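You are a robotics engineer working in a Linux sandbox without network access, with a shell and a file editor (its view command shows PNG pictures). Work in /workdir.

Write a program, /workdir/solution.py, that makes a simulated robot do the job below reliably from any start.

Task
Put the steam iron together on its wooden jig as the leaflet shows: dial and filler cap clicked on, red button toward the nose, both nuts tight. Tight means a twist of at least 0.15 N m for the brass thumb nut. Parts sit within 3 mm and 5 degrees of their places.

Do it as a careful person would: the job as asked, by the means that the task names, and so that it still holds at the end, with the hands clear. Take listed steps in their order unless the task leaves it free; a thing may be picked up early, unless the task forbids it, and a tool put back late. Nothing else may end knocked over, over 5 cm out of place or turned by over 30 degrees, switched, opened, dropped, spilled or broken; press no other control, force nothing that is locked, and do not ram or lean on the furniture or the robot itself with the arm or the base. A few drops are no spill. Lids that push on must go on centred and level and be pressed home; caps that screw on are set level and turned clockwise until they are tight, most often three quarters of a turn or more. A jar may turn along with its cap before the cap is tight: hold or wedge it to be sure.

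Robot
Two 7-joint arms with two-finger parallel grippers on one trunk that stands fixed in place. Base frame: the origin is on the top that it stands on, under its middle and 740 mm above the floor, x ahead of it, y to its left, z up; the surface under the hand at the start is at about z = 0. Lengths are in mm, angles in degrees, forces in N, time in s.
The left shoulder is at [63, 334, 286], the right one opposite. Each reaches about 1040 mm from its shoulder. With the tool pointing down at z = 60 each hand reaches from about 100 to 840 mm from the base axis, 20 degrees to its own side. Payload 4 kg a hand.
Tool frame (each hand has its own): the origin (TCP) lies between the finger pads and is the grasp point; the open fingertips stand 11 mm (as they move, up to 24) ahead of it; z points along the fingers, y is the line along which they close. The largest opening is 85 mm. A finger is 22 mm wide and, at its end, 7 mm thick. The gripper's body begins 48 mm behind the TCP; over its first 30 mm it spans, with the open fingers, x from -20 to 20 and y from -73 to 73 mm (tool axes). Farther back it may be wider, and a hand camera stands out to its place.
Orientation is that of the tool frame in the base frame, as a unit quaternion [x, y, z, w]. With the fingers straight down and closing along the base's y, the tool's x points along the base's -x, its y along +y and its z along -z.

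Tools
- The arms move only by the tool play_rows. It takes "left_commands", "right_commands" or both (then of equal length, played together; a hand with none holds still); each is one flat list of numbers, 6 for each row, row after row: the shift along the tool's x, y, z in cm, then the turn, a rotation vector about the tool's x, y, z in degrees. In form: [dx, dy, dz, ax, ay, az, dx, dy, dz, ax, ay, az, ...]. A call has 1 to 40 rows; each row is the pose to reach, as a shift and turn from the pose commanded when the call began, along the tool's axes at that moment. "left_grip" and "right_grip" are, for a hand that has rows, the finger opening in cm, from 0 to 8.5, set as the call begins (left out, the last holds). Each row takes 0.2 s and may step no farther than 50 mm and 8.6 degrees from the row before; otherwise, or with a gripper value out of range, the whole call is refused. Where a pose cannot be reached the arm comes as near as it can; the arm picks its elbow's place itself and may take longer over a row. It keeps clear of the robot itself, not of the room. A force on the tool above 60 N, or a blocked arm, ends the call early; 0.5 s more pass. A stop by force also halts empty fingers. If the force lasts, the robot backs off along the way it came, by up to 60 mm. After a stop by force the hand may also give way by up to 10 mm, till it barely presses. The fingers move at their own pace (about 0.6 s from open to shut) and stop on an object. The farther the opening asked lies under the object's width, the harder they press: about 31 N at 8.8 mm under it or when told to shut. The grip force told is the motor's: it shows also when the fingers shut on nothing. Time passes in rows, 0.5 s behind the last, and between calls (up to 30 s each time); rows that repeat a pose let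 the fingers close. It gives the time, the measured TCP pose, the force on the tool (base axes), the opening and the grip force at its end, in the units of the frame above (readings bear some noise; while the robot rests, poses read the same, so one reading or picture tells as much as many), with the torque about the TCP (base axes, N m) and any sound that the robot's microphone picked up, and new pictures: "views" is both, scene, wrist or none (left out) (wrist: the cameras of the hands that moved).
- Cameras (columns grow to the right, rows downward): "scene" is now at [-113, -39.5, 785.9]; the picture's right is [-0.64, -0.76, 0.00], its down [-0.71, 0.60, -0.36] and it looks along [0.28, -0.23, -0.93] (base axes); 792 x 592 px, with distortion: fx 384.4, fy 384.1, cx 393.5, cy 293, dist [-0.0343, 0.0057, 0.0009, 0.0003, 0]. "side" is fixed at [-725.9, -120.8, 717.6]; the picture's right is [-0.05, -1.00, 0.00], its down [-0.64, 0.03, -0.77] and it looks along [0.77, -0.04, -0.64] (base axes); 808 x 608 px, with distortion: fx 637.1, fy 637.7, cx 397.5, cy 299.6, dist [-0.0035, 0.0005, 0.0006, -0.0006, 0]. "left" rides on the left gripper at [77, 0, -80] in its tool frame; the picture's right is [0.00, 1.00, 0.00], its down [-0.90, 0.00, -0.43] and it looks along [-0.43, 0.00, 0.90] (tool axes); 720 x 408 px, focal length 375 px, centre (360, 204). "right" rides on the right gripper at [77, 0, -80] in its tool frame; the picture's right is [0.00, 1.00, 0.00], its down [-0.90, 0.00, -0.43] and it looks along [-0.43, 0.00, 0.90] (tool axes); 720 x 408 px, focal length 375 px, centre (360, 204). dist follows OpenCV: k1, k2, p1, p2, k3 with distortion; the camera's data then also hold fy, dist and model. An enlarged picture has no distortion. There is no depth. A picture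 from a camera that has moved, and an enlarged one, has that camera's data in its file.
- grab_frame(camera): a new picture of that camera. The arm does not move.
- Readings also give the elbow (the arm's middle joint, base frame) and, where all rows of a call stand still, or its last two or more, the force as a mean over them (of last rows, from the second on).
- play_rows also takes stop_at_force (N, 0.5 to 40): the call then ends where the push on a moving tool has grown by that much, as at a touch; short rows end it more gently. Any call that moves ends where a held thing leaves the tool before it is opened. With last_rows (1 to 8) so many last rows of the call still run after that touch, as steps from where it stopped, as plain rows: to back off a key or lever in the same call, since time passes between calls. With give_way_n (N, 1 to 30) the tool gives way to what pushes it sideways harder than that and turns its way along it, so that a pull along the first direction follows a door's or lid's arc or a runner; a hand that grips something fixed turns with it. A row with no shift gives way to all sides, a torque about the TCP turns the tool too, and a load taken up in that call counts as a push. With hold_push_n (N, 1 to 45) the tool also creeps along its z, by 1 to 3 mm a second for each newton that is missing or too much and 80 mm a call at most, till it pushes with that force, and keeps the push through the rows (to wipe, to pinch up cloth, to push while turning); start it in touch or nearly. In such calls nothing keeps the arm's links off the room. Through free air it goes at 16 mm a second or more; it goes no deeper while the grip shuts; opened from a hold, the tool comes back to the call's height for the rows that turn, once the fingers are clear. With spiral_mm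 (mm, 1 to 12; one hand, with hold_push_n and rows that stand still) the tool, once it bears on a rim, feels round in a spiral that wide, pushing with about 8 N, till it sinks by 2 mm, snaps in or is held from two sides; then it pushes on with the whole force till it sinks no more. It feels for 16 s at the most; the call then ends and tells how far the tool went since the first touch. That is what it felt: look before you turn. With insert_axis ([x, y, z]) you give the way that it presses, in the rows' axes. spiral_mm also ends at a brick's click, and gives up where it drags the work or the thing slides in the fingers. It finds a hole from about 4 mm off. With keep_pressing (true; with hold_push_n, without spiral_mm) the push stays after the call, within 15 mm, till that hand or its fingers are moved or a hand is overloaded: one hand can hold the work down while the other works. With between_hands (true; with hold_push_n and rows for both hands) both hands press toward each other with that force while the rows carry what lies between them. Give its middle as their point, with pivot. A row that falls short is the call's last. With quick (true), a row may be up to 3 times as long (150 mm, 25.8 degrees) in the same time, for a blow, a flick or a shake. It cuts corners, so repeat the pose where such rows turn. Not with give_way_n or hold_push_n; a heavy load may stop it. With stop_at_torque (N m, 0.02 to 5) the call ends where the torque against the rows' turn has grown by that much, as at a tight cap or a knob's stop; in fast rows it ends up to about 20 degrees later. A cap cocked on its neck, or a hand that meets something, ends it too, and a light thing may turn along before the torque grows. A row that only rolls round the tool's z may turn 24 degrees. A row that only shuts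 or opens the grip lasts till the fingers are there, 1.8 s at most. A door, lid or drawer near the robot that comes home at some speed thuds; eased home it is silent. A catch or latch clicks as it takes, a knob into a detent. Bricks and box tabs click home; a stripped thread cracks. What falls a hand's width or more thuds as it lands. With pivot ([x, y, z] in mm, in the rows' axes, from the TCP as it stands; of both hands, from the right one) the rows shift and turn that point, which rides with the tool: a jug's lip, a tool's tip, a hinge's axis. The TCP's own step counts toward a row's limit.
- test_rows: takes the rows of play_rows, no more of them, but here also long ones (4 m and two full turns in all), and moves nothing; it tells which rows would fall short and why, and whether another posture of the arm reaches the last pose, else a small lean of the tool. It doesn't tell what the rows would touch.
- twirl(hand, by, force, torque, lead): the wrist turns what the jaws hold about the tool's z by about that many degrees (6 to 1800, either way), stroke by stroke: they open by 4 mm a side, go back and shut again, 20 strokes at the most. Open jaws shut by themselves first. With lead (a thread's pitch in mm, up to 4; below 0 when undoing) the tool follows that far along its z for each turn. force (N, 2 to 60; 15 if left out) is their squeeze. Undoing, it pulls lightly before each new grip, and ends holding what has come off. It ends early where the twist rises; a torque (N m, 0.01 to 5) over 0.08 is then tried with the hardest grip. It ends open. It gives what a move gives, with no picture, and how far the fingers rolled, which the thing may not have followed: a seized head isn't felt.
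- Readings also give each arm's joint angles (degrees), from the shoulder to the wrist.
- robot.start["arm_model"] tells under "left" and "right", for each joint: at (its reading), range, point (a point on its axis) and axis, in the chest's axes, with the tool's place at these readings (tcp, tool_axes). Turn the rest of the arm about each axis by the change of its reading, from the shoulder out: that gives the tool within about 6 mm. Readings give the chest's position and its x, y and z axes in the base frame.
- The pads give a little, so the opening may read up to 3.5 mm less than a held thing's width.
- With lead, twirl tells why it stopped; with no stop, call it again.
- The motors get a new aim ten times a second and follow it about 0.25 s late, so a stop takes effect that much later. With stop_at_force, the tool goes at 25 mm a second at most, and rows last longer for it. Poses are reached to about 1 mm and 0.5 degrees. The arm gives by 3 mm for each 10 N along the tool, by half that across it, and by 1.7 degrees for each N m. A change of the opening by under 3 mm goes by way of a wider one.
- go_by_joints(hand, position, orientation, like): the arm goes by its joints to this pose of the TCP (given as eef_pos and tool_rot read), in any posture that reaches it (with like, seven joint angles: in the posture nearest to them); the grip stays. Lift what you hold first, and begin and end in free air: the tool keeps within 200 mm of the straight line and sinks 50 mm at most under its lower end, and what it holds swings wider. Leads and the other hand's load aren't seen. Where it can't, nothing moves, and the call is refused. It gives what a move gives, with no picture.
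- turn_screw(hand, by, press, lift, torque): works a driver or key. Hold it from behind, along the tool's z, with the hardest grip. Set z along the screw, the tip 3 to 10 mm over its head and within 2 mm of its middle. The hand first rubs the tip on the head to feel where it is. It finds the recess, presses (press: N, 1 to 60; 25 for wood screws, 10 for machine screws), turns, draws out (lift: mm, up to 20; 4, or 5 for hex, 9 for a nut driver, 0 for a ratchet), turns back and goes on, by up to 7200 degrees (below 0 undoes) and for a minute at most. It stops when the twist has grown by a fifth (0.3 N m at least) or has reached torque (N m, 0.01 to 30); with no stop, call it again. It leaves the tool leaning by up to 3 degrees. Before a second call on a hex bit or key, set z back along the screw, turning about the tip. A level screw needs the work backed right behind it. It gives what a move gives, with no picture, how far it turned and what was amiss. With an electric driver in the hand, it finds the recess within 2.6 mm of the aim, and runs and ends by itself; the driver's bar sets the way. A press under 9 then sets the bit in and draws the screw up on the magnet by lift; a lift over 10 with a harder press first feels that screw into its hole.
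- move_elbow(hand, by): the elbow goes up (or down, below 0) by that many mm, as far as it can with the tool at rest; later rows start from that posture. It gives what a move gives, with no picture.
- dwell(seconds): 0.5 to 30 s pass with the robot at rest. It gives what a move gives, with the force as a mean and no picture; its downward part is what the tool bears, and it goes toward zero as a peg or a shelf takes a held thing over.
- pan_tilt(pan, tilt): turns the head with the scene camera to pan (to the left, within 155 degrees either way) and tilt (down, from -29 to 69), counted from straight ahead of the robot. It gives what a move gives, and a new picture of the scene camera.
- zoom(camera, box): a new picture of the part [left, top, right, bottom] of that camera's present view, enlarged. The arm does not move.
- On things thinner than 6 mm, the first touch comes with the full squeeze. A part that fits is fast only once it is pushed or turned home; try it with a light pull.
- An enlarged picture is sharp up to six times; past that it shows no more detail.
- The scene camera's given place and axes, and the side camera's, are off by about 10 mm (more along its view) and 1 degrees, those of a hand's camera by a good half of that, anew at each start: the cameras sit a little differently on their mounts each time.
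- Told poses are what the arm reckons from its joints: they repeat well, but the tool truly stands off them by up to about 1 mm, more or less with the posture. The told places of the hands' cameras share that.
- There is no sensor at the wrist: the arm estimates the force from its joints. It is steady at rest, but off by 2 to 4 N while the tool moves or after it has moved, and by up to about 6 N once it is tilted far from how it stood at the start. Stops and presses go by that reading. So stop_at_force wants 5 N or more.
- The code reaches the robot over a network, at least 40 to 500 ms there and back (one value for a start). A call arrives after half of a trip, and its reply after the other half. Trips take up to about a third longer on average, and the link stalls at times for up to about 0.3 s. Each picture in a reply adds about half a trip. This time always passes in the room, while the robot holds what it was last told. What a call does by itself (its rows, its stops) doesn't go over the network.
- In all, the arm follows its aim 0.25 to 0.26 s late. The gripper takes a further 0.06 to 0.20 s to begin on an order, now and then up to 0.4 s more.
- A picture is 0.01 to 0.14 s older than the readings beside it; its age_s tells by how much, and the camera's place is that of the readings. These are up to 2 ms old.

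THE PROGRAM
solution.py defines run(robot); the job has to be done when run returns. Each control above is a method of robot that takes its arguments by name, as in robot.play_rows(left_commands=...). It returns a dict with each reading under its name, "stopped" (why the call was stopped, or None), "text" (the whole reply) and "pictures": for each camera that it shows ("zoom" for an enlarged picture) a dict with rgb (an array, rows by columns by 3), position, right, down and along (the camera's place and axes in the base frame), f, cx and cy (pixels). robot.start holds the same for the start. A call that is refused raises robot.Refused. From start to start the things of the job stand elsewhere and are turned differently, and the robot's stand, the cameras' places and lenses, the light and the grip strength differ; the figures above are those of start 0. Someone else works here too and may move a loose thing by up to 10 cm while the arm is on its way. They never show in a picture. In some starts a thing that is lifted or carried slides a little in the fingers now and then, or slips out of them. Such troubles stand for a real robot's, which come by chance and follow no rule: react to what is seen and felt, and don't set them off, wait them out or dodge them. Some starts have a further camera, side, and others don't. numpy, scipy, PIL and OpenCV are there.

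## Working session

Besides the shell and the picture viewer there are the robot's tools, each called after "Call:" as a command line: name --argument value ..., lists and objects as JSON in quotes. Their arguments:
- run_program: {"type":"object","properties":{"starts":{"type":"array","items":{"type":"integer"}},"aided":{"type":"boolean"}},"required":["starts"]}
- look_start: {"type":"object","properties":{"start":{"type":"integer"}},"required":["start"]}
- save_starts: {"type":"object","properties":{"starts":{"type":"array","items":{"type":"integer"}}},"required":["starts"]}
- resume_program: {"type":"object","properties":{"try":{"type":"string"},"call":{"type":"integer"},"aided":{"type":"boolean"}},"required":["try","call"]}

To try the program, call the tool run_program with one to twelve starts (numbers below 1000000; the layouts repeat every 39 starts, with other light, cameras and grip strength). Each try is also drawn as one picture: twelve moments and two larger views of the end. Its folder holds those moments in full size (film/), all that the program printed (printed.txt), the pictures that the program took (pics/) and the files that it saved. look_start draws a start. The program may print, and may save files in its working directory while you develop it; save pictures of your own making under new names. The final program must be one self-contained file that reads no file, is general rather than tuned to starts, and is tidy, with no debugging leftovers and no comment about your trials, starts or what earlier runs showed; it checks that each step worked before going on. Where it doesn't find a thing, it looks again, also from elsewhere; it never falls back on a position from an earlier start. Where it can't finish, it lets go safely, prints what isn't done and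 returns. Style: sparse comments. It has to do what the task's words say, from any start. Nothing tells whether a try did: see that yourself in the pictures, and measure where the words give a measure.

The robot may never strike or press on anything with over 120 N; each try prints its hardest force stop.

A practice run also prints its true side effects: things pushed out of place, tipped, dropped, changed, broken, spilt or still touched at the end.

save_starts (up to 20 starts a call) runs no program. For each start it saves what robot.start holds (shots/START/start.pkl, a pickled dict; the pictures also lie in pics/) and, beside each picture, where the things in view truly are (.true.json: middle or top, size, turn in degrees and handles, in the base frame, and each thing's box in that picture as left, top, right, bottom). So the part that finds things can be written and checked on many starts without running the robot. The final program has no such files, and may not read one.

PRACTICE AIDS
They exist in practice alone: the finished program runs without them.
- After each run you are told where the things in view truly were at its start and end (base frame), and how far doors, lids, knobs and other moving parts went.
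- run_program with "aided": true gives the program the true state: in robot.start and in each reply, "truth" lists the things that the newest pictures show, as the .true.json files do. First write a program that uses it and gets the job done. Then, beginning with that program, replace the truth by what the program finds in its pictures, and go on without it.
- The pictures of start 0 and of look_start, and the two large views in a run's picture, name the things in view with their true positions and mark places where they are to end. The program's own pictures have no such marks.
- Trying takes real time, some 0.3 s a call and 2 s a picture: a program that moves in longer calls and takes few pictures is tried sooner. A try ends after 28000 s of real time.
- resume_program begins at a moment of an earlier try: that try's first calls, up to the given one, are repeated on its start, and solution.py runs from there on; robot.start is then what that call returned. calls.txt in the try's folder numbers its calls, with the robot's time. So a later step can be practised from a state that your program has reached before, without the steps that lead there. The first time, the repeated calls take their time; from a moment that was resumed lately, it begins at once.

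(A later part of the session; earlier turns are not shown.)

Call:
run_program --starts '[39,42,46,69,70,72,48,49,51,53,55,57]' --aided true

```text
start 39: the program ran to its end; ended at 1383 s after 523 calls; force stops 0; side effects: none; picture: runs/024_start39/film.png
truly, at the start (base frame, mm): sole plate middle [201.0, 117.0, 67.0], turned -127.0 degrees; cream heat shield middle [-256.0, -225.0, 9.0], turned -117.0 degrees; green water tank middle [364.0, -66.0, 19.0], turned -140.0 degrees; grey handle middle [-79.0, -405.0, 33.0], turned 76.0 degrees; black heat dial middle [220.0, -70.0, 8.0], turned 144.0 degrees; yellow filler cap middle [195.0, -203.0, 8.0], turned -171.0 degrees; brass thumb nut middle [139.0, -318.0, 7.0], turned 46.0 degrees; brass thumb nut middle [136.0, -251.0, 7.0], turned 11.0 degrees; leaflet middle [202.0, -446.0, 133.0], turned -135.0 degrees
truly, at the end (base frame, mm): sole plate middle [0.0, -155.0, 79.0], turned -136.0 degrees; cream heat shield middle [0.0, -155.0, 27.0], turned -136.0 degrees; green water tank middle [1.0, -154.0, 54.0], turned -136.0 degrees; grey handle middle [21.0, -134.0, 97.0], turned -136.0 degrees; black heat dial middle [20.0, -136.0, 72.0], turned 107.0 degrees; yellow filler cap middle [-51.0, -206.0, 72.0], turned 144.0 degrees; brass thumb nut middle [-25.0, -180.0, 136.0], turned -63.0 degrees; brass thumb nut middle [65.0, -93.0, 136.0], turned -30.0 degrees
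Setback: the right arm was stopped: stopped in row 8 (right hand): the held thing left the tool; the commanded Setback: the nut does not sit in the fingers as it should. The iron is put together. 1222s

start 42: the program ran to its end; ended at 1224 s after 481 calls; force stops 1, the hardest at 60 N; side effects: none; picture: runs/024_start42/film.png
truly, at the start (base frame, mm): sole plate middle [121.0, 630.0, 67.0], turned 34.0 degrees; cream heat shield middle [232.0, -58.0, 9.0], turned -176.0 degrees; green water tank middle [402.0, 534.0, 19.0], turned -99.0 degrees; grey handle middle [435.0, -16.0, 33.0], turned -68.0 degrees; black heat dial middle [525.0, 499.0, 8.0], turned 149.0 degrees; yellow filler cap middle [320.0, 453.0, 8.0], turned 172.0 degrees; brass thumb nut middle [310.0, 547.0, 7.0], turned 35.0 degrees; brass thumb nut middle [178.0, 255.0, 7.0], turned -98.0 degrees; leaflet middle [608.0, 173.0, 133.0], turned -87.0 degrees
truly, at the end (base frame, mm): sole plate middle [310.0, 239.0, 79.0], turned -91.0 degrees; cream heat shield middle [309.0, 239.0, 27.0], turned -91.0 degrees; green water tank middle [309.0, 240.0, 54.0], turned -91.0 degrees; grey handle middle [310.0, 268.0, 97.0], turned -90.0 degrees; black heat dial middle [310.0, 267.0, 72.0], turned 133.0 degrees; yellow filler cap middle [308.0, 167.0, 72.0], turned 156.0 degrees; brass thumb nut middle [311.0, 329.0, 136.0], turned -96.0 degrees; brass thumb nut middle [310.0, 204.0, 136.0], turned 159.0 degrees
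Setback: the left arm was stopped: stopped (left hand): the force on the tool passed its limit at 60 N (the re Setback: the right arm was stopped: stopped (right hand): the held thing left the tool; the commanded pose is  The iron is put together. 1040s

start 46: the program ran to its end; ended at 1036 s after 399 calls; force stops 0; side effects: none; picture: runs/024_start46/film.png
truly, at the start (base frame, mm): sole plate middle [170.0, 59.0, 67.0], turned -77.0 degrees; cream heat shield middle [184.0, -596.0, 9.0], turned -84.0 degrees; green water tank middle [322.0, 47.0, 19.0], turned -92.0 degrees; grey handle middle [389.0, -552.0, 33.0], turned 35.0 degrees; black heat dial middle [401.0, -115.0, 8.0], turned -107.0 degrees; yellow filler cap middle [470.0, 49.0, 8.0], turned 69.0 degrees; brass thumb nut middle [402.0, -38.0, 7.0], turned -151.0 degrees; brass thumb nut middle [420.0, -204.0, 7.0], turned -161.0 degrees; leaflet middle [599.0, -256.0, 133.0], turned -89.0 degrees
truly, at the end (base frame, mm): sole plate middle [260.0, -260.0, 79.0], turned -91.0 degrees; cream heat shield middle [260.0, -260.0, 27.0], turned -91.0 degrees; green water tank middle [260.0, -259.0, 54.0], turned -91.0 degrees; grey handle middle [261.0, -230.0, 97.0], turned -91.0 degrees; black heat dial middle [261.0, -232.0, 72.0], turned -137.0 degrees; yellow filler cap middle [258.0, -332.0, 72.0], turned 53.0 degrees; brass thumb nut middle [261.0, -170.0, 136.0], turned 135.0 degrees; brass thumb nut middle [259.0, -295.0, 136.0], turned 102.0 degrees
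The iron is put together. 906s

start 69: the program ran to its end; ended at 1316 s after 470 calls; force stops 0; side effects: none; picture: runs/024_start69/film.png
truly, at the start (base frame, mm): sole plate middle [247.0, -211.0, 67.0], turned -123.0 degrees; cream heat shield middle [933.0, -101.0, 9.0], turned 111.0 degrees; green water tank middle [350.0, 103.0, 19.0], turned 2.0 degrees; grey handle middle [944.0, 141.0, 33.0], turned -28.0 degrees; black heat dial middle [441.0, -193.0, 8.0], turned 78.0 degrees; yellow filler cap middle [417.0, -62.0, 8.0], turned 165.0 degrees; brass thumb nut middle [746.0, 104.0, 7.0], turned -16.0 degrees; brass thumb nut middle [690.0, 155.0, 7.0], turned 143.0 degrees; leaflet middle [532.0, 308.0, 133.0], turned 5.0 degrees
truly, at the end (base frame, mm): sole plate middle [610.0, -40.0, 79.0], turned -1.0 degrees; cream heat shield middle [611.0, -40.0, 27.0], turned -1.0 degrees; green water tank middle [609.0, -40.0, 54.0], turned -1.0 degrees; grey handle middle [582.0, -39.0, 97.0], turned -1.0 degrees; black heat dial middle [582.0, -40.0, 72.0], turned 75.0 degrees; yellow filler cap middle [682.0, -42.0, 72.0], turned 124.0 degrees; brass thumb nut middle [645.0, -41.0, 136.0], turned -69.0 degrees; brass thumb nut middle [520.0, -39.0, 136.0], turned 51.0 degrees; leaflet middle [532.0, 308.0, 133.0], turned 5.0 degrees
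Setback: the left arm was stopped: stopped in row 8 (left hand): the held thing left the tool; the commanded p The iron is put together. 1093s

start 70: the program ran to its end; ended at 430 s after 210 calls; force stops 0; side effects: none; picture: runs/024_start70/film.png
truly, at the start (base frame, mm): sole plate middle [280.0, -187.0, 67.0], turned 164.0 degrees; cream heat shield middle [942.0, -182.0, 9.0], turned 55.0 degrees; green water tank middle [315.0, 263.0, 19.0], turned 58.0 degrees; grey handle middle [743.0, 53.0, 33.0], turned -65.0 degrees; black heat dial middle [544.0, 108.0, 8.0], turned 162.0 degrees; yellow filler cap middle [658.0, -196.0, 8.0], turned -155.0 degrees; brass thumb nut middle [420.0, 32.0, 7.0], turned 113.0 degrees; brass thumb nut middle [451.0, 114.0, 7.0], turned -4.0 degrees; leaflet middle [662.0, 288.0, 133.0], turned -6.0 degrees
truly, at the end (base frame, mm): sole plate middle [610.0, -40.0, 79.0], turned 0.0 degrees; cream heat shield middle [611.0, -40.0, 27.0], turned 0.0 degrees; green water tank middle [257.0, 316.0, 19.0], turned 54.0 degrees; grey handle middle [743.0, 53.0, 33.0], turned -65.0 degrees; black heat dial middle [544.0, 108.0, 8.0], turned 162.0 degrees; yellow filler cap middle [658.0, -196.0, 8.0], turned -155.0 degrees; brass thumb nut middle [420.0, 32.0, 7.0], turned 113.0 degrees; brass thumb nut middle [451.0, 114.0, 7.0], turned -4.0 degrees
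Setback: the right arm falls short. Setback: the right arm falls short. Setback: the right arm falls short. Setback: the right arm falls short. Setback: the right arm falls short. Not done: tank, dial, cap, handle, nut 1, nut 2. 385s

start 72: the program ran to its end; ended at 1548 s after 590 calls; force stops 0; side effects: none; picture: runs/024_start72/film.png
truly, at the start (base frame, mm): sole plate middle [278.0, -171.0, 67.0], turned 14.0 degrees; cream heat shield middle [892.0, -187.0, 9.0], turned 167.0 degrees; green water tank middle [464.0, 131.0, 19.0], turned -8.0 degrees; grey handle middle [914.0, 24.0, 33.0], turned 93.0 degrees; black heat dial middle [283.0, 190.0, 8.0], turned 111.0 degrees; yellow filler cap middle [737.0, 165.0, 8.0], turned -136.0 degrees; brass thumb nut middle [676.0, 101.0, 7.0], turned 103.0 degrees; brass thumb nut middle [622.0, 91.0, 7.0], turned 0.0 degrees; leaflet middle [611.0, 315.0, 133.0], turned 0.0 degrees
truly, at the end (base frame, mm): sole plate middle [610.0, -40.0, 79.0], turned 0.0 degrees; cream heat shield middle [609.0, -40.0, 27.0], turned 0.0 degrees; green water tank middle [609.0, -41.0, 54.0], turned 0.0 degrees; grey handle middle [581.0, -41.0, 97.0], turned 0.0 degrees; black heat dial middle [582.0, -41.0, 72.0], turned 96.0 degrees; yellow filler cap middle [682.0, -41.0, 72.0], turned -46.0 degrees; brass thumb nut middle [520.0, -40.0, 136.0], turned 33.0 degrees; brass thumb nut middle [645.0, -40.0, 136.0], turned -135.0 degrees; leaflet middle [611.0, 315.0, 133.0], turned 0.0 degrees
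Setback: the tank does not go onto its seat. The iron is put together. 1279s

start 48: the program ran to its end; ended at 1144 s after 420 calls; force stops 0; side effects: none; picture: runs/024_start48/film.png
truly, at the start (base frame, mm): sole plate middle [206.0, 290.0, 67.0], turned 105.0 degrees; cream heat shield middle [394.0, -548.0, 9.0], turned -16.0 degrees; green water tank middle [387.0, 250.0, 19.0], turned 79.0 degrees; grey handle middle [448.0, -405.0, 33.0], turned -170.0 degrees; black heat dial middle [479.0, -51.0, 8.0], turned -128.0 degrees; yellow filler cap middle [467.0, -204.0, 8.0], turned -89.0 degrees; brass thumb nut middle [175.0, -193.0, 7.0], turned 97.0 degrees; brass thumb nut middle [312.0, 90.0, 7.0], turned -88.0 degrees; leaflet middle [660.0, -114.0, 133.0], turned -92.0 degrees
truly, at the end (base frame, mm): sole plate middle [310.0, -161.0, 79.0], turned -91.0 degrees; cream heat shield middle [309.0, -161.0, 27.0], turned -91.0 degrees; green water tank middle [310.0, -160.0, 54.0], turned -90.0 degrees; grey handle middle [311.0, -132.0, 97.0], turned -91.0 degrees; black heat dial middle [310.0, -133.0, 72.0], turned -158.0 degrees; yellow filler cap middle [309.0, -233.0, 72.0], turned -119.0 degrees; brass thumb nut middle [310.0, -196.0, 136.0], turned 23.0 degrees; brass thumb nut middle [311.0, -71.0, 136.0], turned -146.0 degrees
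The iron is put together. 975s

start 49: the program ran to its end; ended at 1160 s after 417 calls; force stops 0; side effects: none; picture: runs/024_start49/film.png
truly, at the start (base frame, mm): sole plate middle [178.0, 612.0, 67.0], turned 167.0 degrees; cream heat shield middle [262.0, -150.0, 9.0], turned -129.0 degrees; green water tank middle [542.0, 526.0, 19.0], turned -173.0 degrees; grey handle middle [322.0, 46.0, 33.0], turned 16.0 degrees; black heat dial middle [440.0, 272.0, 8.0], turned -38.0 degrees; yellow filler cap middle [445.0, 46.0, 8.0], turned 42.0 degrees; brass thumb nut middle [390.0, 463.0, 7.0], turned 33.0 degrees; brass thumb nut middle [155.0, 130.0, 7.0], turned 47.0 degrees; leaflet middle [624.0, 192.0, 133.0], turned -91.0 degrees
truly, at the end (base frame, mm): sole plate middle [310.0, 239.0, 79.0], turned -90.0 degrees; cream heat shield middle [310.0, 239.0, 27.0], turned -90.0 degrees; green water tank middle [310.0, 240.0, 54.0], turned -91.0 degrees; grey handle middle [310.0, 269.0, 97.0], turned -90.0 degrees; black heat dial middle [310.0, 267.0, 72.0], turned -41.0 degrees; yellow filler cap middle [309.0, 167.0, 72.0], turned 101.0 degrees; brass thumb nut middle [311.0, 329.0, 136.0], turned -77.0 degrees; brass thumb nut middle [310.0, 204.0, 136.0], turned -14.0 degrees
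The iron is put together. 985s

start 51: the program ran to its end; ended at 1442 s after 542 calls; force stops 0; side effects: none; picture: runs/024_start51/film.png
truly, at the start (base frame, mm): sole plate middle [207.0, -86.0, 67.0], turned 6.0 degrees; cream heat shield middle [744.0, -217.0, 9.0], turned 23.0 degrees; green water tank middle [205.0, 70.0, 19.0], turned 165.0 degrees; grey handle middle [864.0, 102.0, 33.0], turned 4.0 degrees; black heat dial middle [515.0, 101.0, 8.0], turned -132.0 degrees; yellow filler cap middle [587.0, 82.0, 8.0], turned -23.0 degrees; brass thumb nut middle [643.0, 113.0, 7.0], turned -28.0 degrees; brass thumb nut middle [744.0, 114.0, 7.0], turned -119.0 degrees; leaflet middle [599.0, 277.0, 133.0], turned -3.0 degrees
truly, at the end (base frame, mm): sole plate middle [512.0, -40.0, 79.0], turned 0.0 degrees; cream heat shield middle [511.0, -40.0, 27.0], turned -1.0 degrees; green water tank middle [511.0, -41.0, 54.0], turned 0.0 degrees; grey handle middle [483.0, -40.0, 97.0], turned 0.0 degrees; black heat dial middle [484.0, -40.0, 72.0], turned -146.0 degrees; yellow filler cap middle [584.0, -41.0, 72.0], turned -9.0 degrees; brass thumb nut middle [422.0, -39.0, 136.0], turned -130.0 degrees; brass thumb nut middle [547.0, -40.0, 136.0], turned 161.0 degrees
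Setback: the tank does not go onto its seat. Setback: the nut 2 is not tight. Setback: the nut 2 is not tight. Setback: the nut 2 is not tight. The iron is put together. 1247s

start 53: the program ran to its end; ended at 1029 s after 412 calls; force stops 0; side effects: none; picture: runs/024_start53/film.png
truly, at the start (base frame, mm): sole plate middle [264.0, 85.0, 67.0], turned -92.0 degrees; cream heat shield middle [213.0, -523.0, 9.0], turned -29.0 degrees; green water tank middle [406.0, 40.0, 19.0], turned -94.0 degrees; grey handle middle [441.0, -547.0, 33.0], turned 100.0 degrees; black heat dial middle [447.0, -350.0, 8.0], turned -89.0 degrees; yellow filler cap middle [533.0, -403.0, 8.0], turned 103.0 degrees; brass thumb nut middle [169.0, -237.0, 7.0], turned 108.0 degrees; brass thumb nut middle [487.0, -30.0, 7.0], turned -86.0 degrees; leaflet middle [638.0, -141.0, 133.0], turned -91.0 degrees
truly, at the end (base frame, mm): sole plate middle [310.0, -260.0, 79.0], turned -91.0 degrees; cream heat shield middle [310.0, -260.0, 27.0], turned -91.0 degrees; green water tank middle [310.0, -259.0, 54.0], turned -91.0 degrees; grey handle middle [310.0, -230.0, 97.0], turned -91.0 degrees; black heat dial middle [310.0, -232.0, 72.0], turned -46.0 degrees; yellow filler cap middle [308.0, -332.0, 72.0], turned 133.0 degrees; brass thumb nut middle [309.0, -295.0, 136.0], turned -21.0 degrees; brass thumb nut middle [311.0, -170.0, 136.0], turned -167.0 degrees
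The iron is put together. 930s

start 55: the program ran to its end; ended at 1078 s after 408 calls; force stops 0; side effects: none; picture: runs/024_start55/film.png
truly, at the start (base frame, mm): sole plate middle [210.0, 95.0, 67.0], turned 168.0 degrees; cream heat shield middle [176.0, -572.0, 9.0], turned 178.0 degrees; green water tank middle [481.0, 126.0, 19.0], turned 90.0 degrees; grey handle middle [443.0, -431.0, 33.0], turned -79.0 degrees; black heat dial middle [204.0, -196.0, 8.0], turned -76.0 degrees; yellow filler cap middle [146.0, -299.0, 8.0], turned -7.0 degrees; brass thumb nut middle [502.0, -187.0, 7.0], turned -20.0 degrees; brass thumb nut middle [578.0, -494.0, 7.0], turned -56.0 degrees; leaflet middle [643.0, -243.0, 133.0], turned -91.0 degrees
truly, at the end (base frame, mm): sole plate middle [310.0, -260.0, 79.0], turned -91.0 degrees; cream heat shield middle [310.0, -259.0, 27.0], turned -91.0 degrees; green water tank middle [310.0, -258.0, 54.0], turned -91.0 degrees; grey handle middle [311.0, -231.0, 97.0], turned -91.0 degrees; black heat dial middle [310.0, -231.0, 72.0], turned -91.0 degrees; yellow filler cap middle [309.0, -331.0, 72.0], turned -7.0 degrees; brass thumb nut middle [311.0, -170.0, 136.0], turned -64.0 degrees; brass thumb nut middle [309.0, -295.0, 136.0], turned -87.0 degrees
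Setback: the fingers did not shut on the cap as they should. The iron is put together. 914s

start 57: the program ran to its end; ended at 1485 s after 472 calls; force stops 0; side effects: none; picture: runs/024_start57/film.png
truly, at the start (base frame, mm): sole plate middle [276.0, 103.0, 67.0], turned 90.0 degrees; cream heat shield middle [133.0, -525.0, 9.0], turned -119.0 degrees; green water tank middle [462.0, 120.0, 19.0], turned 89.0 degrees; grey handle middle [496.0, -532.0, 33.0], turned -85.0 degrees; black heat dial middle [419.0, -83.0, 8.0], turned 106.0 degrees; yellow filler cap middle [147.0, -197.0, 8.0], turned -95.0 degrees; brass thumb nut middle [453.0, -181.0, 7.0], turned 80.0 degrees; brass thumb nut middle [129.0, -262.0, 7.0], turned -55.0 degrees; leaflet middle [617.0, -220.0, 133.0], turned -90.0 degrees
truly, at the end (base frame, mm): sole plate middle [260.0, -210.0, 79.0], turned -91.0 degrees; cream heat shield middle [260.0, -210.0, 27.0], turned -91.0 degrees; green water tank middle [260.0, -210.0, 54.0], turned -91.0 degrees; grey handle middle [260.0, -181.0, 97.0], turned -91.0 degrees; black heat dial middle [260.0, -183.0, 72.0], turned 82.0 degrees; yellow filler cap middle [258.0, -283.0, 72.0], turned -86.0 degrees; brass thumb nut middle [261.0, -120.0, 136.0], turned 28.0 degrees; brass thumb nut middle [260.0, -245.0, 136.0], turned -123.0 degrees
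Setback: the cap cannot be put on as it is held. The iron is put together. 1251s
```

```bash
cd /workdir && ls && ls runs | tail -15 && wc -l src/*.py && cat tmp/lg.sh && cat tmp/build.sh
```

```text
dev
pics
runs
shots
solution.py
src
start0
tmp
023_start70
023_start72
023_start74
024_start39
024_start42
024_start46
024_start48
024_start49
024_start51
024_start53
024_start55
024_start57
024_start69
024_start70
024_start72
    95 src/a_head.py
    77 src/b_mesh.py
   122 src/b_parts.py
    99 src/c_view.py
   193 src/c_zfind.py
    56 src/c_zlocate.py
    94 src/d_arm.py
   179 src/e_plan.py
   152 src/f_rig.py
   411 src/g_bench.py
   141 src/h_choose.py
   417 src/i_job.py
  2036 total
#!/bin/bash
# lg.sh RUN [from call] [width]
awk -v n=${2:-0} '{ if (match($0,/^\[[0-9]+\]/)) c=substr($0,2,RLENGTH-2)+0; if (c>=n) print }' /workdir/runs/$1/log.txt | awk '/TRUE/{ if(p ~ /located|verify|close look/) {sub(/^ +/," "); sub(/ est .*/,""); printf "%s", $0}; p=""; next} {p=$0} /^\[[0-9]+\] +(held|stage|line up|inspect|hole|note|posture off|KEEP|studs|twirl)/{next} /FORCE;/ && !/heard/{next} {sub(/\[ *-?[0-9]+\. .*\] None/,""); if(/heard/){h=$0; sub(/.*heard/,"heard",h); $0=$1" "h}; printf "\n%s", $0}' | cut -c1-${3:-170}
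#!/bin/bash
# build.sh [dev extra files...]: dev build when given "dev"
cd /workdir
if [ "$1" = dev ]; then shift; cat src/*.py dev/hooks.py "$@" > solution.py
else cat src/*.py | grep -v '#dbg' > solution.py; fi
python -c "import ast;ast.parse(open('solution.py').read())" && wc -l solution.py
python -m pyflakes solution.py 2>/dev/null | head
```

```bash
cd /workdir && cat src/a_head.py src/b_mesh.py src/b_parts.py src/c_view.py
```

```text
"""Puts the steam iron together on its jig. Lengths in mm, angles in degrees, poses as 4x4 matrices."""
import re
from collections import Counter, namedtuple
from contextlib import suppress
from dataclasses import dataclass
from itertools import chain, islice, product

import cv2
import numpy as np
from numpy.linalg import inv, norm
from scipy.sparse.csgraph import dijkstra
from scipy.spatial import KDTree
from scipy.spatial.distance import cdist
from scipy.spatial.transform import Rotation

HANDS = ("left", "right")
EX, EY, EZ = np.eye(3)
RANDOM = np.random.default_rng(0)


class Trouble(Exception):
    """A step did not work out."""


def other_than(hand):
    return HANDS[1 - HANDS.index(hand)]


def pose(p=(0, 0, 0), turn=(0, 0, 0)):
    T = np.eye(4)
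    T[:3, :3] = Rotation.from_rotvec(np.array(turn, float), degrees=True).as_matrix()
    T[:3, 3] = p
    return T


def nudge(x):
    return pose(x[:3], x[3:6])


def flat(x, y, z=0.0, yaw=0.0):
    return pose((x, y, z), (0, 0, yaw))


def downward(p, yaw, pitch=0.0, roll=0.0):
    """Fingers down, the camera toward yaw. Pitch raises the camera's side."""
    return pose(p, (0, 0, yaw)) @ np.diag([1.0, -1, -1, 1]) @ pose(turn=(0, pitch, 0)) @ pose(turn=(roll, 0, 0))


def raised(T, dz):
    return shifted(T, dz * EZ)


def shifted(T, by):
    T = T.copy()
    T[..., :3, 3] += by
    return T


def apply(T, points):
    return np.asarray(points, float) @ T[:3, :3].T + T[:3, 3]


def turn_of(T):
    return Rotation.from_matrix(T[:3, :3]).as_rotvec(degrees=True)


def yaw_of(T):
    return np.degrees(np.arctan2(T[1, 0], T[0, 0]))


def lean_of(T):
    return np.degrees(np.arccos(np.clip(T[2, 2], -1, 1)))


def levelled(T):
    return flat(*T[:2, 3], 0, yaw_of(T))


def unit(v):
    return v / (norm(v, axis=-1, keepdims=True) + 1e-12)


def wrap(angle):
    return (angle + 180) % 360 - 180


def apart(A, B):
    """The distance and the angle between two poses."""
    return norm(A[:3, 3] - B[:3, 3]), norm(turn_of(inv(A) @ B))


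def placed(T, balls):
    """Balls (x, y, z, radius) carried by one pose or by many."""
    centres = balls[:, :3] @ np.swapaxes(T[..., :3, :3], -1, -2) + T[..., None, :3, 3]
    return np.concatenate([centres, np.broadcast_to(balls[:, 3:], (*centres.shape[:-1], 1))], axis=-1)

# ---------------------------------------------------------------- shapes

def ring(xy, z):
    return np.c_[xy, np.full(len(xy), float(z))]


def circle(x, y, r, z, n=20):
    a = np.arange(n) * 2 * np.pi / n
    return ring(np.c_[x + r * np.cos(a), y + r * np.sin(a)], z)


def rect(x0, x1, half, z, r=0.0):
    if not r:
        return outline([x0, x1], [half, half], z)
    c, s = r * np.cos(np.radians([[0, 30, 60, 90], [90, 60, 30, 0]]))
    return outline(np.r_[x0 + r - c, x1 - r + s], half - r + np.r_[s, c], z)


def outline(xs, halves, z):
    xs, halves = np.array(xs, float), np.array(halves, float)
    return ring(np.c_[np.r_[xs, xs[::-1]], np.r_[-halves, halves[::-1]]], z)


def lathe(x, y, profile, n=20):
    return [circle(x, y, r, z, n) for r, z in profile]


class Shape:
    """Convex solids (stacks of rings) and flat marks (ring, +1 if darker inside), sampled along their edges."""

    def __init__(self, solids, marks=(), spacing=3.0, counts=None):
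        self.planes, edges = [], []
        for k, rings in enumerate(solids):
            V = np.array(rings)
            W = np.roll(V, -1, axis=1)
            side = unit(np.cross(W[:-1] - V[1:], W[1:] - V[:-1]))
            lid = np.tile(EZ, (1, V.shape[1], 1))
            face = np.concatenate([-lid, side, lid])
            for a, b, n1, n2 in ((V, W, face[:-1], face[1:]), (V[:-1], V[1:], side, np.roll(side, 1, axis=1))):
                e = np.concatenate([a, b, n1, n2], axis=2).reshape(-1, 12)
                edges.append(np.c_[e, np.full(len(e), k), np.zeros(len(e))])
            normals = np.r_[side.reshape(-1, 3), [-EZ, EZ]]
            self.planes.append((normals, (normals @ V.reshape(-1, 3).T).max(axis=1)))
        for V, polarity in marks:
            up = np.tile(EZ if V[0, 2] > 0 else -EZ, (len(V), 1))
            edges.append(np.c_[V, np.roll(V, -1, axis=0), up, up, np.full(len(V), -1), np.full(len(V), polarity)])
        e = np.concatenate(edges)
        span = e[:, 3:6] - e[:, :3]
        self.counts = np.maximum(1, np.round(norm(span, axis=1) / spacing)).astype(int) if counts is None else counts
        i = np.repeat(np.arange(len(e)), self.counts)
        along = (np.arange(len(i)) - (np.cumsum(self.counts) - self.counts)[i] + 0.5) / self.counts[i]
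        self.points, self.tangents = e[i, :3] + span[i] * along[:, None], unit(span)[i]
        self.n1, self.n2, self.owner, self.polarity = e[i, 6:9], e[i, 9:12], e[i, 12], e[i, 13]
        self.sharp = ((self.n1 * self.n2).sum(axis=1) < 0.62) | (self.owner < 0)

    def holds(self, points, margin=0.0):
        return np.any([(points @ normals.T < offsets + margin).all(axis=-1) for normals, offsets in self.planes], axis=0)

    def hides(self, points, eye, owner=None):
        hidden = np.zeros(len(points), bool)
        for k, (normals, offsets) in enumerate(self.planes):
            a = points @ normals.T - offsets + 0.3
            b = normals @ eye - offsets + 0.3
            t = a / np.where(np.abs(a - b) < 1e-9, 1e-9, a - b)
            enter = np.where(a > 0, np.where(b < 0, t, 2), 0).max(axis=1)
            leave = np.where((b > 0) & (a <= 0), t, 1).min(axis=1)
            hidden |= (enter < leave) & (True if owner is None else owner != k)
        return hidden

    def seen_from(self, eye):
        ray = unit(eye - self.points)
        a, b = (ray * self.n1).sum(axis=1), (ray * self.n2).sum(axis=1)
        end_on = np.abs((ray * self.tangents).sum(axis=1)) > 0.975
        i = np.flatnonzero(~end_on & ((a * b < 0) | (self.sharp & (a > 0.1) & (b > 0.1))))
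        return i[~self.hides(self.points[i], eye, self.owner[i])]


# The iron's frame: x toward the nose, z up from the sole's underside. Each part's own frame has its foot at z = 0.
STATIONS = np.array([0, 17, 37, 61, 90, 120, 147.5, 173, 195, 215, 232, 250]) / 250
BEAM = np.array([45.9, 50.9, 53.7, 55, 54.9, 52.9, 48.25, 40.7, 31.8, 22.1, 12.5, 1]) / 55
JIG_TOP, STUDS, STUD_TOP = 12.0, (-90.0, 35.0), 134.0
COARSE = [0, 3, 6, 11]


def boat(x0, x1, half, z, pick=slice(None)):
    return outline(x0 + STATIONS[pick] * (x1 - x0), BEAM[pick] * half, z)


def box(x0, x1, half, z0, z1):
    return [rect(x0, x1, half, z0), rect(x0, x1, half, z1)]


def bar(x0, x1, half, z0, z1, r):
    steps = [(r - r * np.cos(a), r - r * np.sin(a)) for a in np.radians([0, 30, 60, 86])]
    levels = [(inset, z0 + dz) for inset, dz in steps[::-1]] + [(inset, z1 - dz) for inset, dz in steps]
    return [rect(x0 + inset, x1 - inset, half - inset, z, r - inset) for inset, z in levels]


BOARD = [rect(-160, 140, 75, 0), rect(-160, 140, 75, 10.8), rect(-158.8, 138.8, 73.8, JIG_TOP)]
PEGS = [lathe(x, side * y, [(5.9, JIG_TOP), (5.9, 15.5), (4.3, 18.2)], 12)
        for x, y in ((-132.1, 25), (-60.1, 62.3), (75.2, 37.3)) for side in (1, -1)]
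SCREWS = [(circle(x, y, 3.9, 12.5, 10), 0) for x in (-148, 128) for y in (63, -63)]
RODS = [lathe(x, 0, [(2.45, 22), (2.45, STUD_TOP - 2), (1.45, STUD_TOP)], 12) for x in STUDS]
POSTS = [box(x - 2.5, x + 2.5, 2.5, 22, STUD_TOP) for x in STUDS]
SHAPES = {
    "jig": Shape([BOARD] + PEGS, [(boat(-125, 125, 55, 12.1), 1)] + SCREWS),
    "plate": Shape([[boat(-122.4, 122.4, 53.5, 0), boat(-125, 125, 55, 6)],
                    box(-105, 50, 20, 6, 18) + [rect(-103, 48, 18, 22)]] + RODS),
    "studs": Shape(RODS, (), 1),
    "shield": Shape([[boat(-125, 125, 55, 0), boat(-125, 125, 55, 11.7), boat(-121.7, 120.8, 51.4, 18)]],
                    [(rect(-105.6, 50.6, 20.55, 18), 0)]),
    "tank": Shape([[boat(-113.6, 111.7, 29.35, 0), boat(-113.6, 111.7, 29.35, 22.7), boat(-110.1, 107.8, 25.95, 28)],
                   lathe(72, 0, [(7.5, 28), (7.5, 32.6), (4, 35)]), lathe(-28, 0, [(3.95, 28), (3.95, 34.8), (2.15, 37)])],
                  [(circle(x, 0, 3.3, 28, 40), 1) for x in STUDS] + [(circle(72, 0, 3.4, 35.1), 1)], 2.5),
    "handle": Shape([bar(-81.5, 78.6, 15, 42.5, 66.9, 7.15),
                     [rect(-84.5, -41.2, 19.3, 1.5, 4.8), rect(-81.5, -45.1, 19.2, 36.5, 4.8)],
                     [rect(47.5, 81, 13.6, 1.5, 4.8), rect(50, 76, 14, 36.5, 4.8)]],
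                    [(circle(x, 0, 3.23, 66.8, 24), 0) for x in (-62.5, 62.5)] + [(rect(25.5, 41.5, 6.87, 67.2), 0)], 1.5),
    "dial": Shape([lathe(0, 0, [(19.4, 0), (19.4, 7), (19, 13), (18.4, 15), (16.5, 16)], 36)],
                  [(circle(0, 0, 13, 16.1, 60), -1), (circle(0, 0, 4.2, 0), 0)], 1.5),
    "cap": Shape([lathe(0, 0, [(12, 0), (12, 14), (11.4, 15.4), (10, 16)], 48)], [(circle(0, 0, 7.8, 0, 30), 0)], 1.5),
    "nut": Shape([lathe(0, 0, [(11.4, 0), (11.4, 12.5), (11.1, 13)], 48)], [(circle(0, 0, 2.85, z, 30), z > 0) for z in (0, 13)], 1.5),
    "leaflet": Shape([[rect(-210, 210, 2, 0) + [0, -94, 0], rect(-210, 210, 2, 265) + [0, 58, 0]]], (), 12),
}
HULLS = {
    "jig": Shape([box(-160, 140, 75, 0, 14)] + [lathe(*peg[0].mean(axis=0)[:2], [(8, 12), (8, 18)], 4) for peg in PEGS], (), 10),
    "plate": Shape([[boat(-125, 130, 57, z, COARSE) for z in (0, 6)], box(-105, 50, 20, 6, 22)] + POSTS, (), 20),
    "shield": Shape([[r + [0, y, 0] for r in box(-125, 50, 17.2, 0, 18)] for y in (37.8, -37.8)]
                    + [box(-125, -105.5, 46, 0, 18), [outline([50, 127], [46, 5], z) for z in (0, 18)]], (), 20),
    "tank": Shape([[boat(-113, 117, 31, z, COARSE) for z in (0, 29)], box(-32, -24, 4, 28, 37), box(64, 80, 8, 28, 35)], (), 20),
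    "handle": Shape([box(-82, 79, 15, 41, 66), box(-85, -41, 20, 0, 41), box(47, 81, 14, 0, 41)], (), 20),
    "dial": Shape([lathe(0, 0, [(21, 0), (21, 16)], 8)], (), 20),
    "cap": Shape([lathe(0, 0, [(13, 0), (13, 16)], 8)], (), 20),
    "nut": Shape([lathe(0, 0, [(13, 0), (13, 13)], 8)], (), 20),
    "leaflet": Shape([[rect(-210, 210, 96, 0), rect(-210, 210, 3, 265) + [0, 58, 0]]], (), 20),
}
SEATS = {"plate": flat(0, 0, 0), "shield": flat(0, 0, 6), "tank": flat(0, 0, 24), "dial": flat(-28, 0, 52),
         "cap": flat(72, 0, 52), "handle": flat(-27.5, 0, 52), "nut 1": flat(STUDS[0], 0, 117),
         "nut 2": flat(STUDS[1], 0, 117)}
# The height and the lean that a seated part may seem to have.
SEATED = {"plate": (3, 1), "shield": (4.5, 2.5), "tank": (6, 3.5), "handle": (6, 3.5), "dial": (6, 5), "cap": (6, 5),
          "nut": (9, 5)}
ROUND, CLICKING = ("dial", "cap", "nut"), ("dial", "cap")
OVERTURN = pose((0, 0, 16), (180, 0, 0))
THREADED = {"tank": 28.0, "handle": 66.8}  # the heights of the rims of their holes


def kind_of(name):
    return name.split()[0]


def flesh(kind):
    """Points spread through a part's body."""
    shape = SHAPES[kind]
    points = np.random.default_rng(0).uniform(shape.points.min(axis=0), shape.points.max(axis=0), (8000, 3))
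    return points[shape.holds(points) & HULLS[kind].holds(points)][:150]


# ---------------------------------------------------------------- the robot's body

MOUNT = pose((77, 0, -80), (0, -25.5, 0)) @ pose(turn=(0, 0, 90))


def fingertip(opening):
    """How far the fingertips stand ahead of the TCP: they swing forward as they shut."""
    return np.sqrt(57.15 ** 2 - (opening / 2 - 5.15) ** 2) - 32.26


def fingers(opening):
    """The fingers as solids in the tool's frame, a little too large, to mask them in the hand's pictures."""
    tip, y = fingertip(opening), opening / 2
    solids = []
    for side in (1, -1):
        solids.append([r + [0, side * (y + 7), 0] for r in box(-13.5, 13.5, 9.5, tip - 40, tip + 2.5)])
        solids.append([r + [0, side * (y + 14), 0] for r in box(-22, 22, 22, tip - 75, tip - 33)])
    return Shape(solids, (), 100)


def hand_balls(opening):
    """Rows of x, y, z, radius that fill the hand, in the tool's frame."""
    tip, y = fingertip(opening), opening / 2
    balls = [(0, 0, -z, 40) for z in (100, 130, 160)] + [(0, 0, -z, 47) for z in (200, 240, 275)]
    balls += [(85, 0, -100, 23), (55, 0, -115, 10), (55, 0, -155, 22)]
    for s in (1, -1):
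        balls += [(x, s * (y + 4), tip - 4, 4) for x in (-7, 7)]
        balls += [(x, s * (y + 6.5), tip - z, 7) for x in (-4, 4) for z in (13, 23, 33)]
        balls += [(x, s * b, z, 12) for x in (-9, 9) for b, z in ((y + 18, tip - 47), (y / 2 + 38, -58), (55, -80))]
        balls += [(0, s * 18, -72, 25), (-42, s * 7, -96, 16), (-42, s * 7, -112, 16), (55, s * 32, -155, 22)]
    return np.array(balls, float)


def capsule(a, b, radius, n):
    return np.c_[np.linspace(a, b, n), np.full(n, radius)]


MAST = np.r_[capsule((0, 0, 5), (0, 0, 45), 52, 3), capsule((-105, 11, 105), (54, 11, 105), 16, 11),
             capsule((-105, -11, 105), (54, -11, 105), 16, 11), [(-85, 0, 110, 40)],
             capsule((-5, 0, 130), (-157, 0, 720), 26, 24), [(-120, 0, 770, 85)]]

# ---------------------------------------------------------------- fitting shapes to pictures

class View:
    """A picture with its camera's pose; `covers` lists (shape, pose from the camera) that hide what lies behind."""

    def __init__(self, picture):
        self.f, self.centre = picture["f"], np.array([picture["cx"], picture["cy"]]) - 0.5
        self.T = np.eye(4)
        axes = np.stack([picture[k] for k in ("right", "down", "along")], axis=1)
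        self.T[:3, :3] = Rotation.from_matrix(axes).as_matrix()
        self.T[:3, 3] = picture["position"]
        self.rgb = np.ascontiguousarray(picture["rgb"])
        if picture.get("dist") is not None:
            cx, cy = self.centre
            lens = np.array([[self.f, 0, cx], [0, picture.get("fy", self.f), cy], [0, 0, 1]])
            plain = np.array([[self.f, 0, cx], [0, self.f, cy], [0, 0, 1]])
            self.rgb = cv2.undistort(self.rgb, lens, np.array(picture["dist"], float), None, plain)
        self.size = np.array(self.rgb.shape[1::-1])
        self.soft = cv2.GaussianBlur(self.rgb.astype(np.float32), (0, 0), 0.9)
        self.covers = []

    def pixels(self, points):
        return self.f * points[..., :2] / np.maximum(points[..., 2:], 1.0) + self.centre

    def project(self, points):
        return self.pixels(apply(inv(self.T), points))

    def on_plane(self, uv, z):
        uv = np.atleast_2d(uv)
        rays = np.c_[(uv - self.centre) / self.f, np.ones(len(uv))] @ self.T[:3, :3].T
        return self.T[:3, 3] + rays * (z - self.T[2, 3]) / np.minimum(rays[:, 2:], -1e-3)

    def colours(self, uv):
        uv = uv.astype(np.float32)
        return cv2.remap(self.soft, uv[..., 0], uv[..., 1], cv2.INTER_LINEAR, borderMode=cv2.BORDER_REPLICATE)

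    def in_sight(self, points, own=None):
        uv = self.pixels(points)
        ok = (points[:, 2] > 20) & ((uv > 4) & (uv < self.size - 4)).all(axis=1)
        for shape, T in self.covers:
            if shape is not own:
                i, back = np.flatnonzero(ok), inv(T)
                ok[i[shape.hides(apply(back, points[i]), back[:3, 3])]] = False
        return ok

    def edges(self, shape, T, reach):
        """For the shape at T (from the camera): sample numbers, their normals in the picture, edges found, weights."""
        i = shape.seen_from(inv(T)[:3, 3])
        i = i[self.in_sight(apply(T, shape.points[i]), shape)]
        if not len(i):
            return i, np.zeros((0, 2)), np.zeros((0, 2)), np.zeros(0)
        uv = self.pixels(apply(T, shape.points[i]))
        along = unit(self.pixels(apply(T, shape.points[i] + 0.1 * shape.tangents[i])) - uv)
        normal = np.c_[-along[:, 1], along[:, 0]]
        s = np.arange(-int(reach) - 2, int(reach) + 3)
        line = uv[:, None] + s[:, None] * normal[:, None]
        profile = sum(self.colours(line + k * along[:, None]) for k in (-1.5, 0, 1.5)) / 3
        slope = (profile[:, 2:] - profile[:, :-2]) / 2
        g = norm(slope, axis=2) * (slope.sum(axis=2) * shape.polarity[i, None] >= 0)
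        before, peak, after = g[:, :-2], g[:, 1:-1], g[:, 2:]
        strength = np.where((peak >= before) & (peak > after) & (peak > 2), peak / (peak + 12), 0)
        j = (strength * np.exp(-0.7 * (s[2:-2] / reach) ** 2)).argmax(axis=1)
        a, b, c, weight = (m[np.arange(len(j)), j] for m in (before, peak, after, strength))
        shift = s[2:-2][j] + np.clip(0.5 * (a - c) / np.minimum(a - 2 * b + c, -1e-6), -0.5, 0.5)
        return i, normal, uv + shift[:, None] * normal, weight


def fit(terms, x, spread, reaches):
    """Moves x so that each (view, shape, x -> pose from the camera) lies on its edges. Reaches are in mm.

    Returns x, the share of samples that met an edge, their number, and the standard errors of x."""
    x, spread = np.array(x, float), np.array(spread, float)
    first, steps = x.copy(), np.eye(len(x)) * 1e-3
    for reach in reaches:
        found = []
        for view, shape, place in terms:
            T = place(x)
            scale = view.f / max(np.median(apply(T, shape.points[::10])[:, 2]), 50)
            pixels = np.clip(reach * scale, 2, 45)
            found.append((*view.edges(shape, T, pixels), pixels))
        weight = np.concatenate([f[3] for f in found])
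        limit = np.concatenate([np.full(len(f[0]), f[4]) for f in found])

        def misses(x):
            return np.concatenate([((view.pixels(apply(place(x), shape.points[i])) - uv) * normal).sum(axis=1)
                                   for (view, shape, place), (i, normal, uv, _, _) in zip(terms, found)])

        r = misses(x)
        J = np.stack([(misses(x + d) - r) / 1e-3 for d in steps], axis=1)
        move = np.zeros(len(x))
        for width in (1.2, 0.9, 0.7, 0.6, 0.6):
            w = weight * np.maximum(0, 1 - ((r + J @ move) / (width * limit)) ** 2) ** 2
            H = J.T @ (J * w[:, None]) + np.diag(spread ** -2)
            move = -np.linalg.solve(H, J.T @ (w * r) + (x - first) / spread ** 2)
        x = x + move
    met = (np.abs(r + J @ move) < np.maximum(1.2, 0.5 * limit)) & (weight > 0.2)
    return x, met.sum() / max(len(met), 1), len(met), np.sqrt(np.diag(inv(H)))
```

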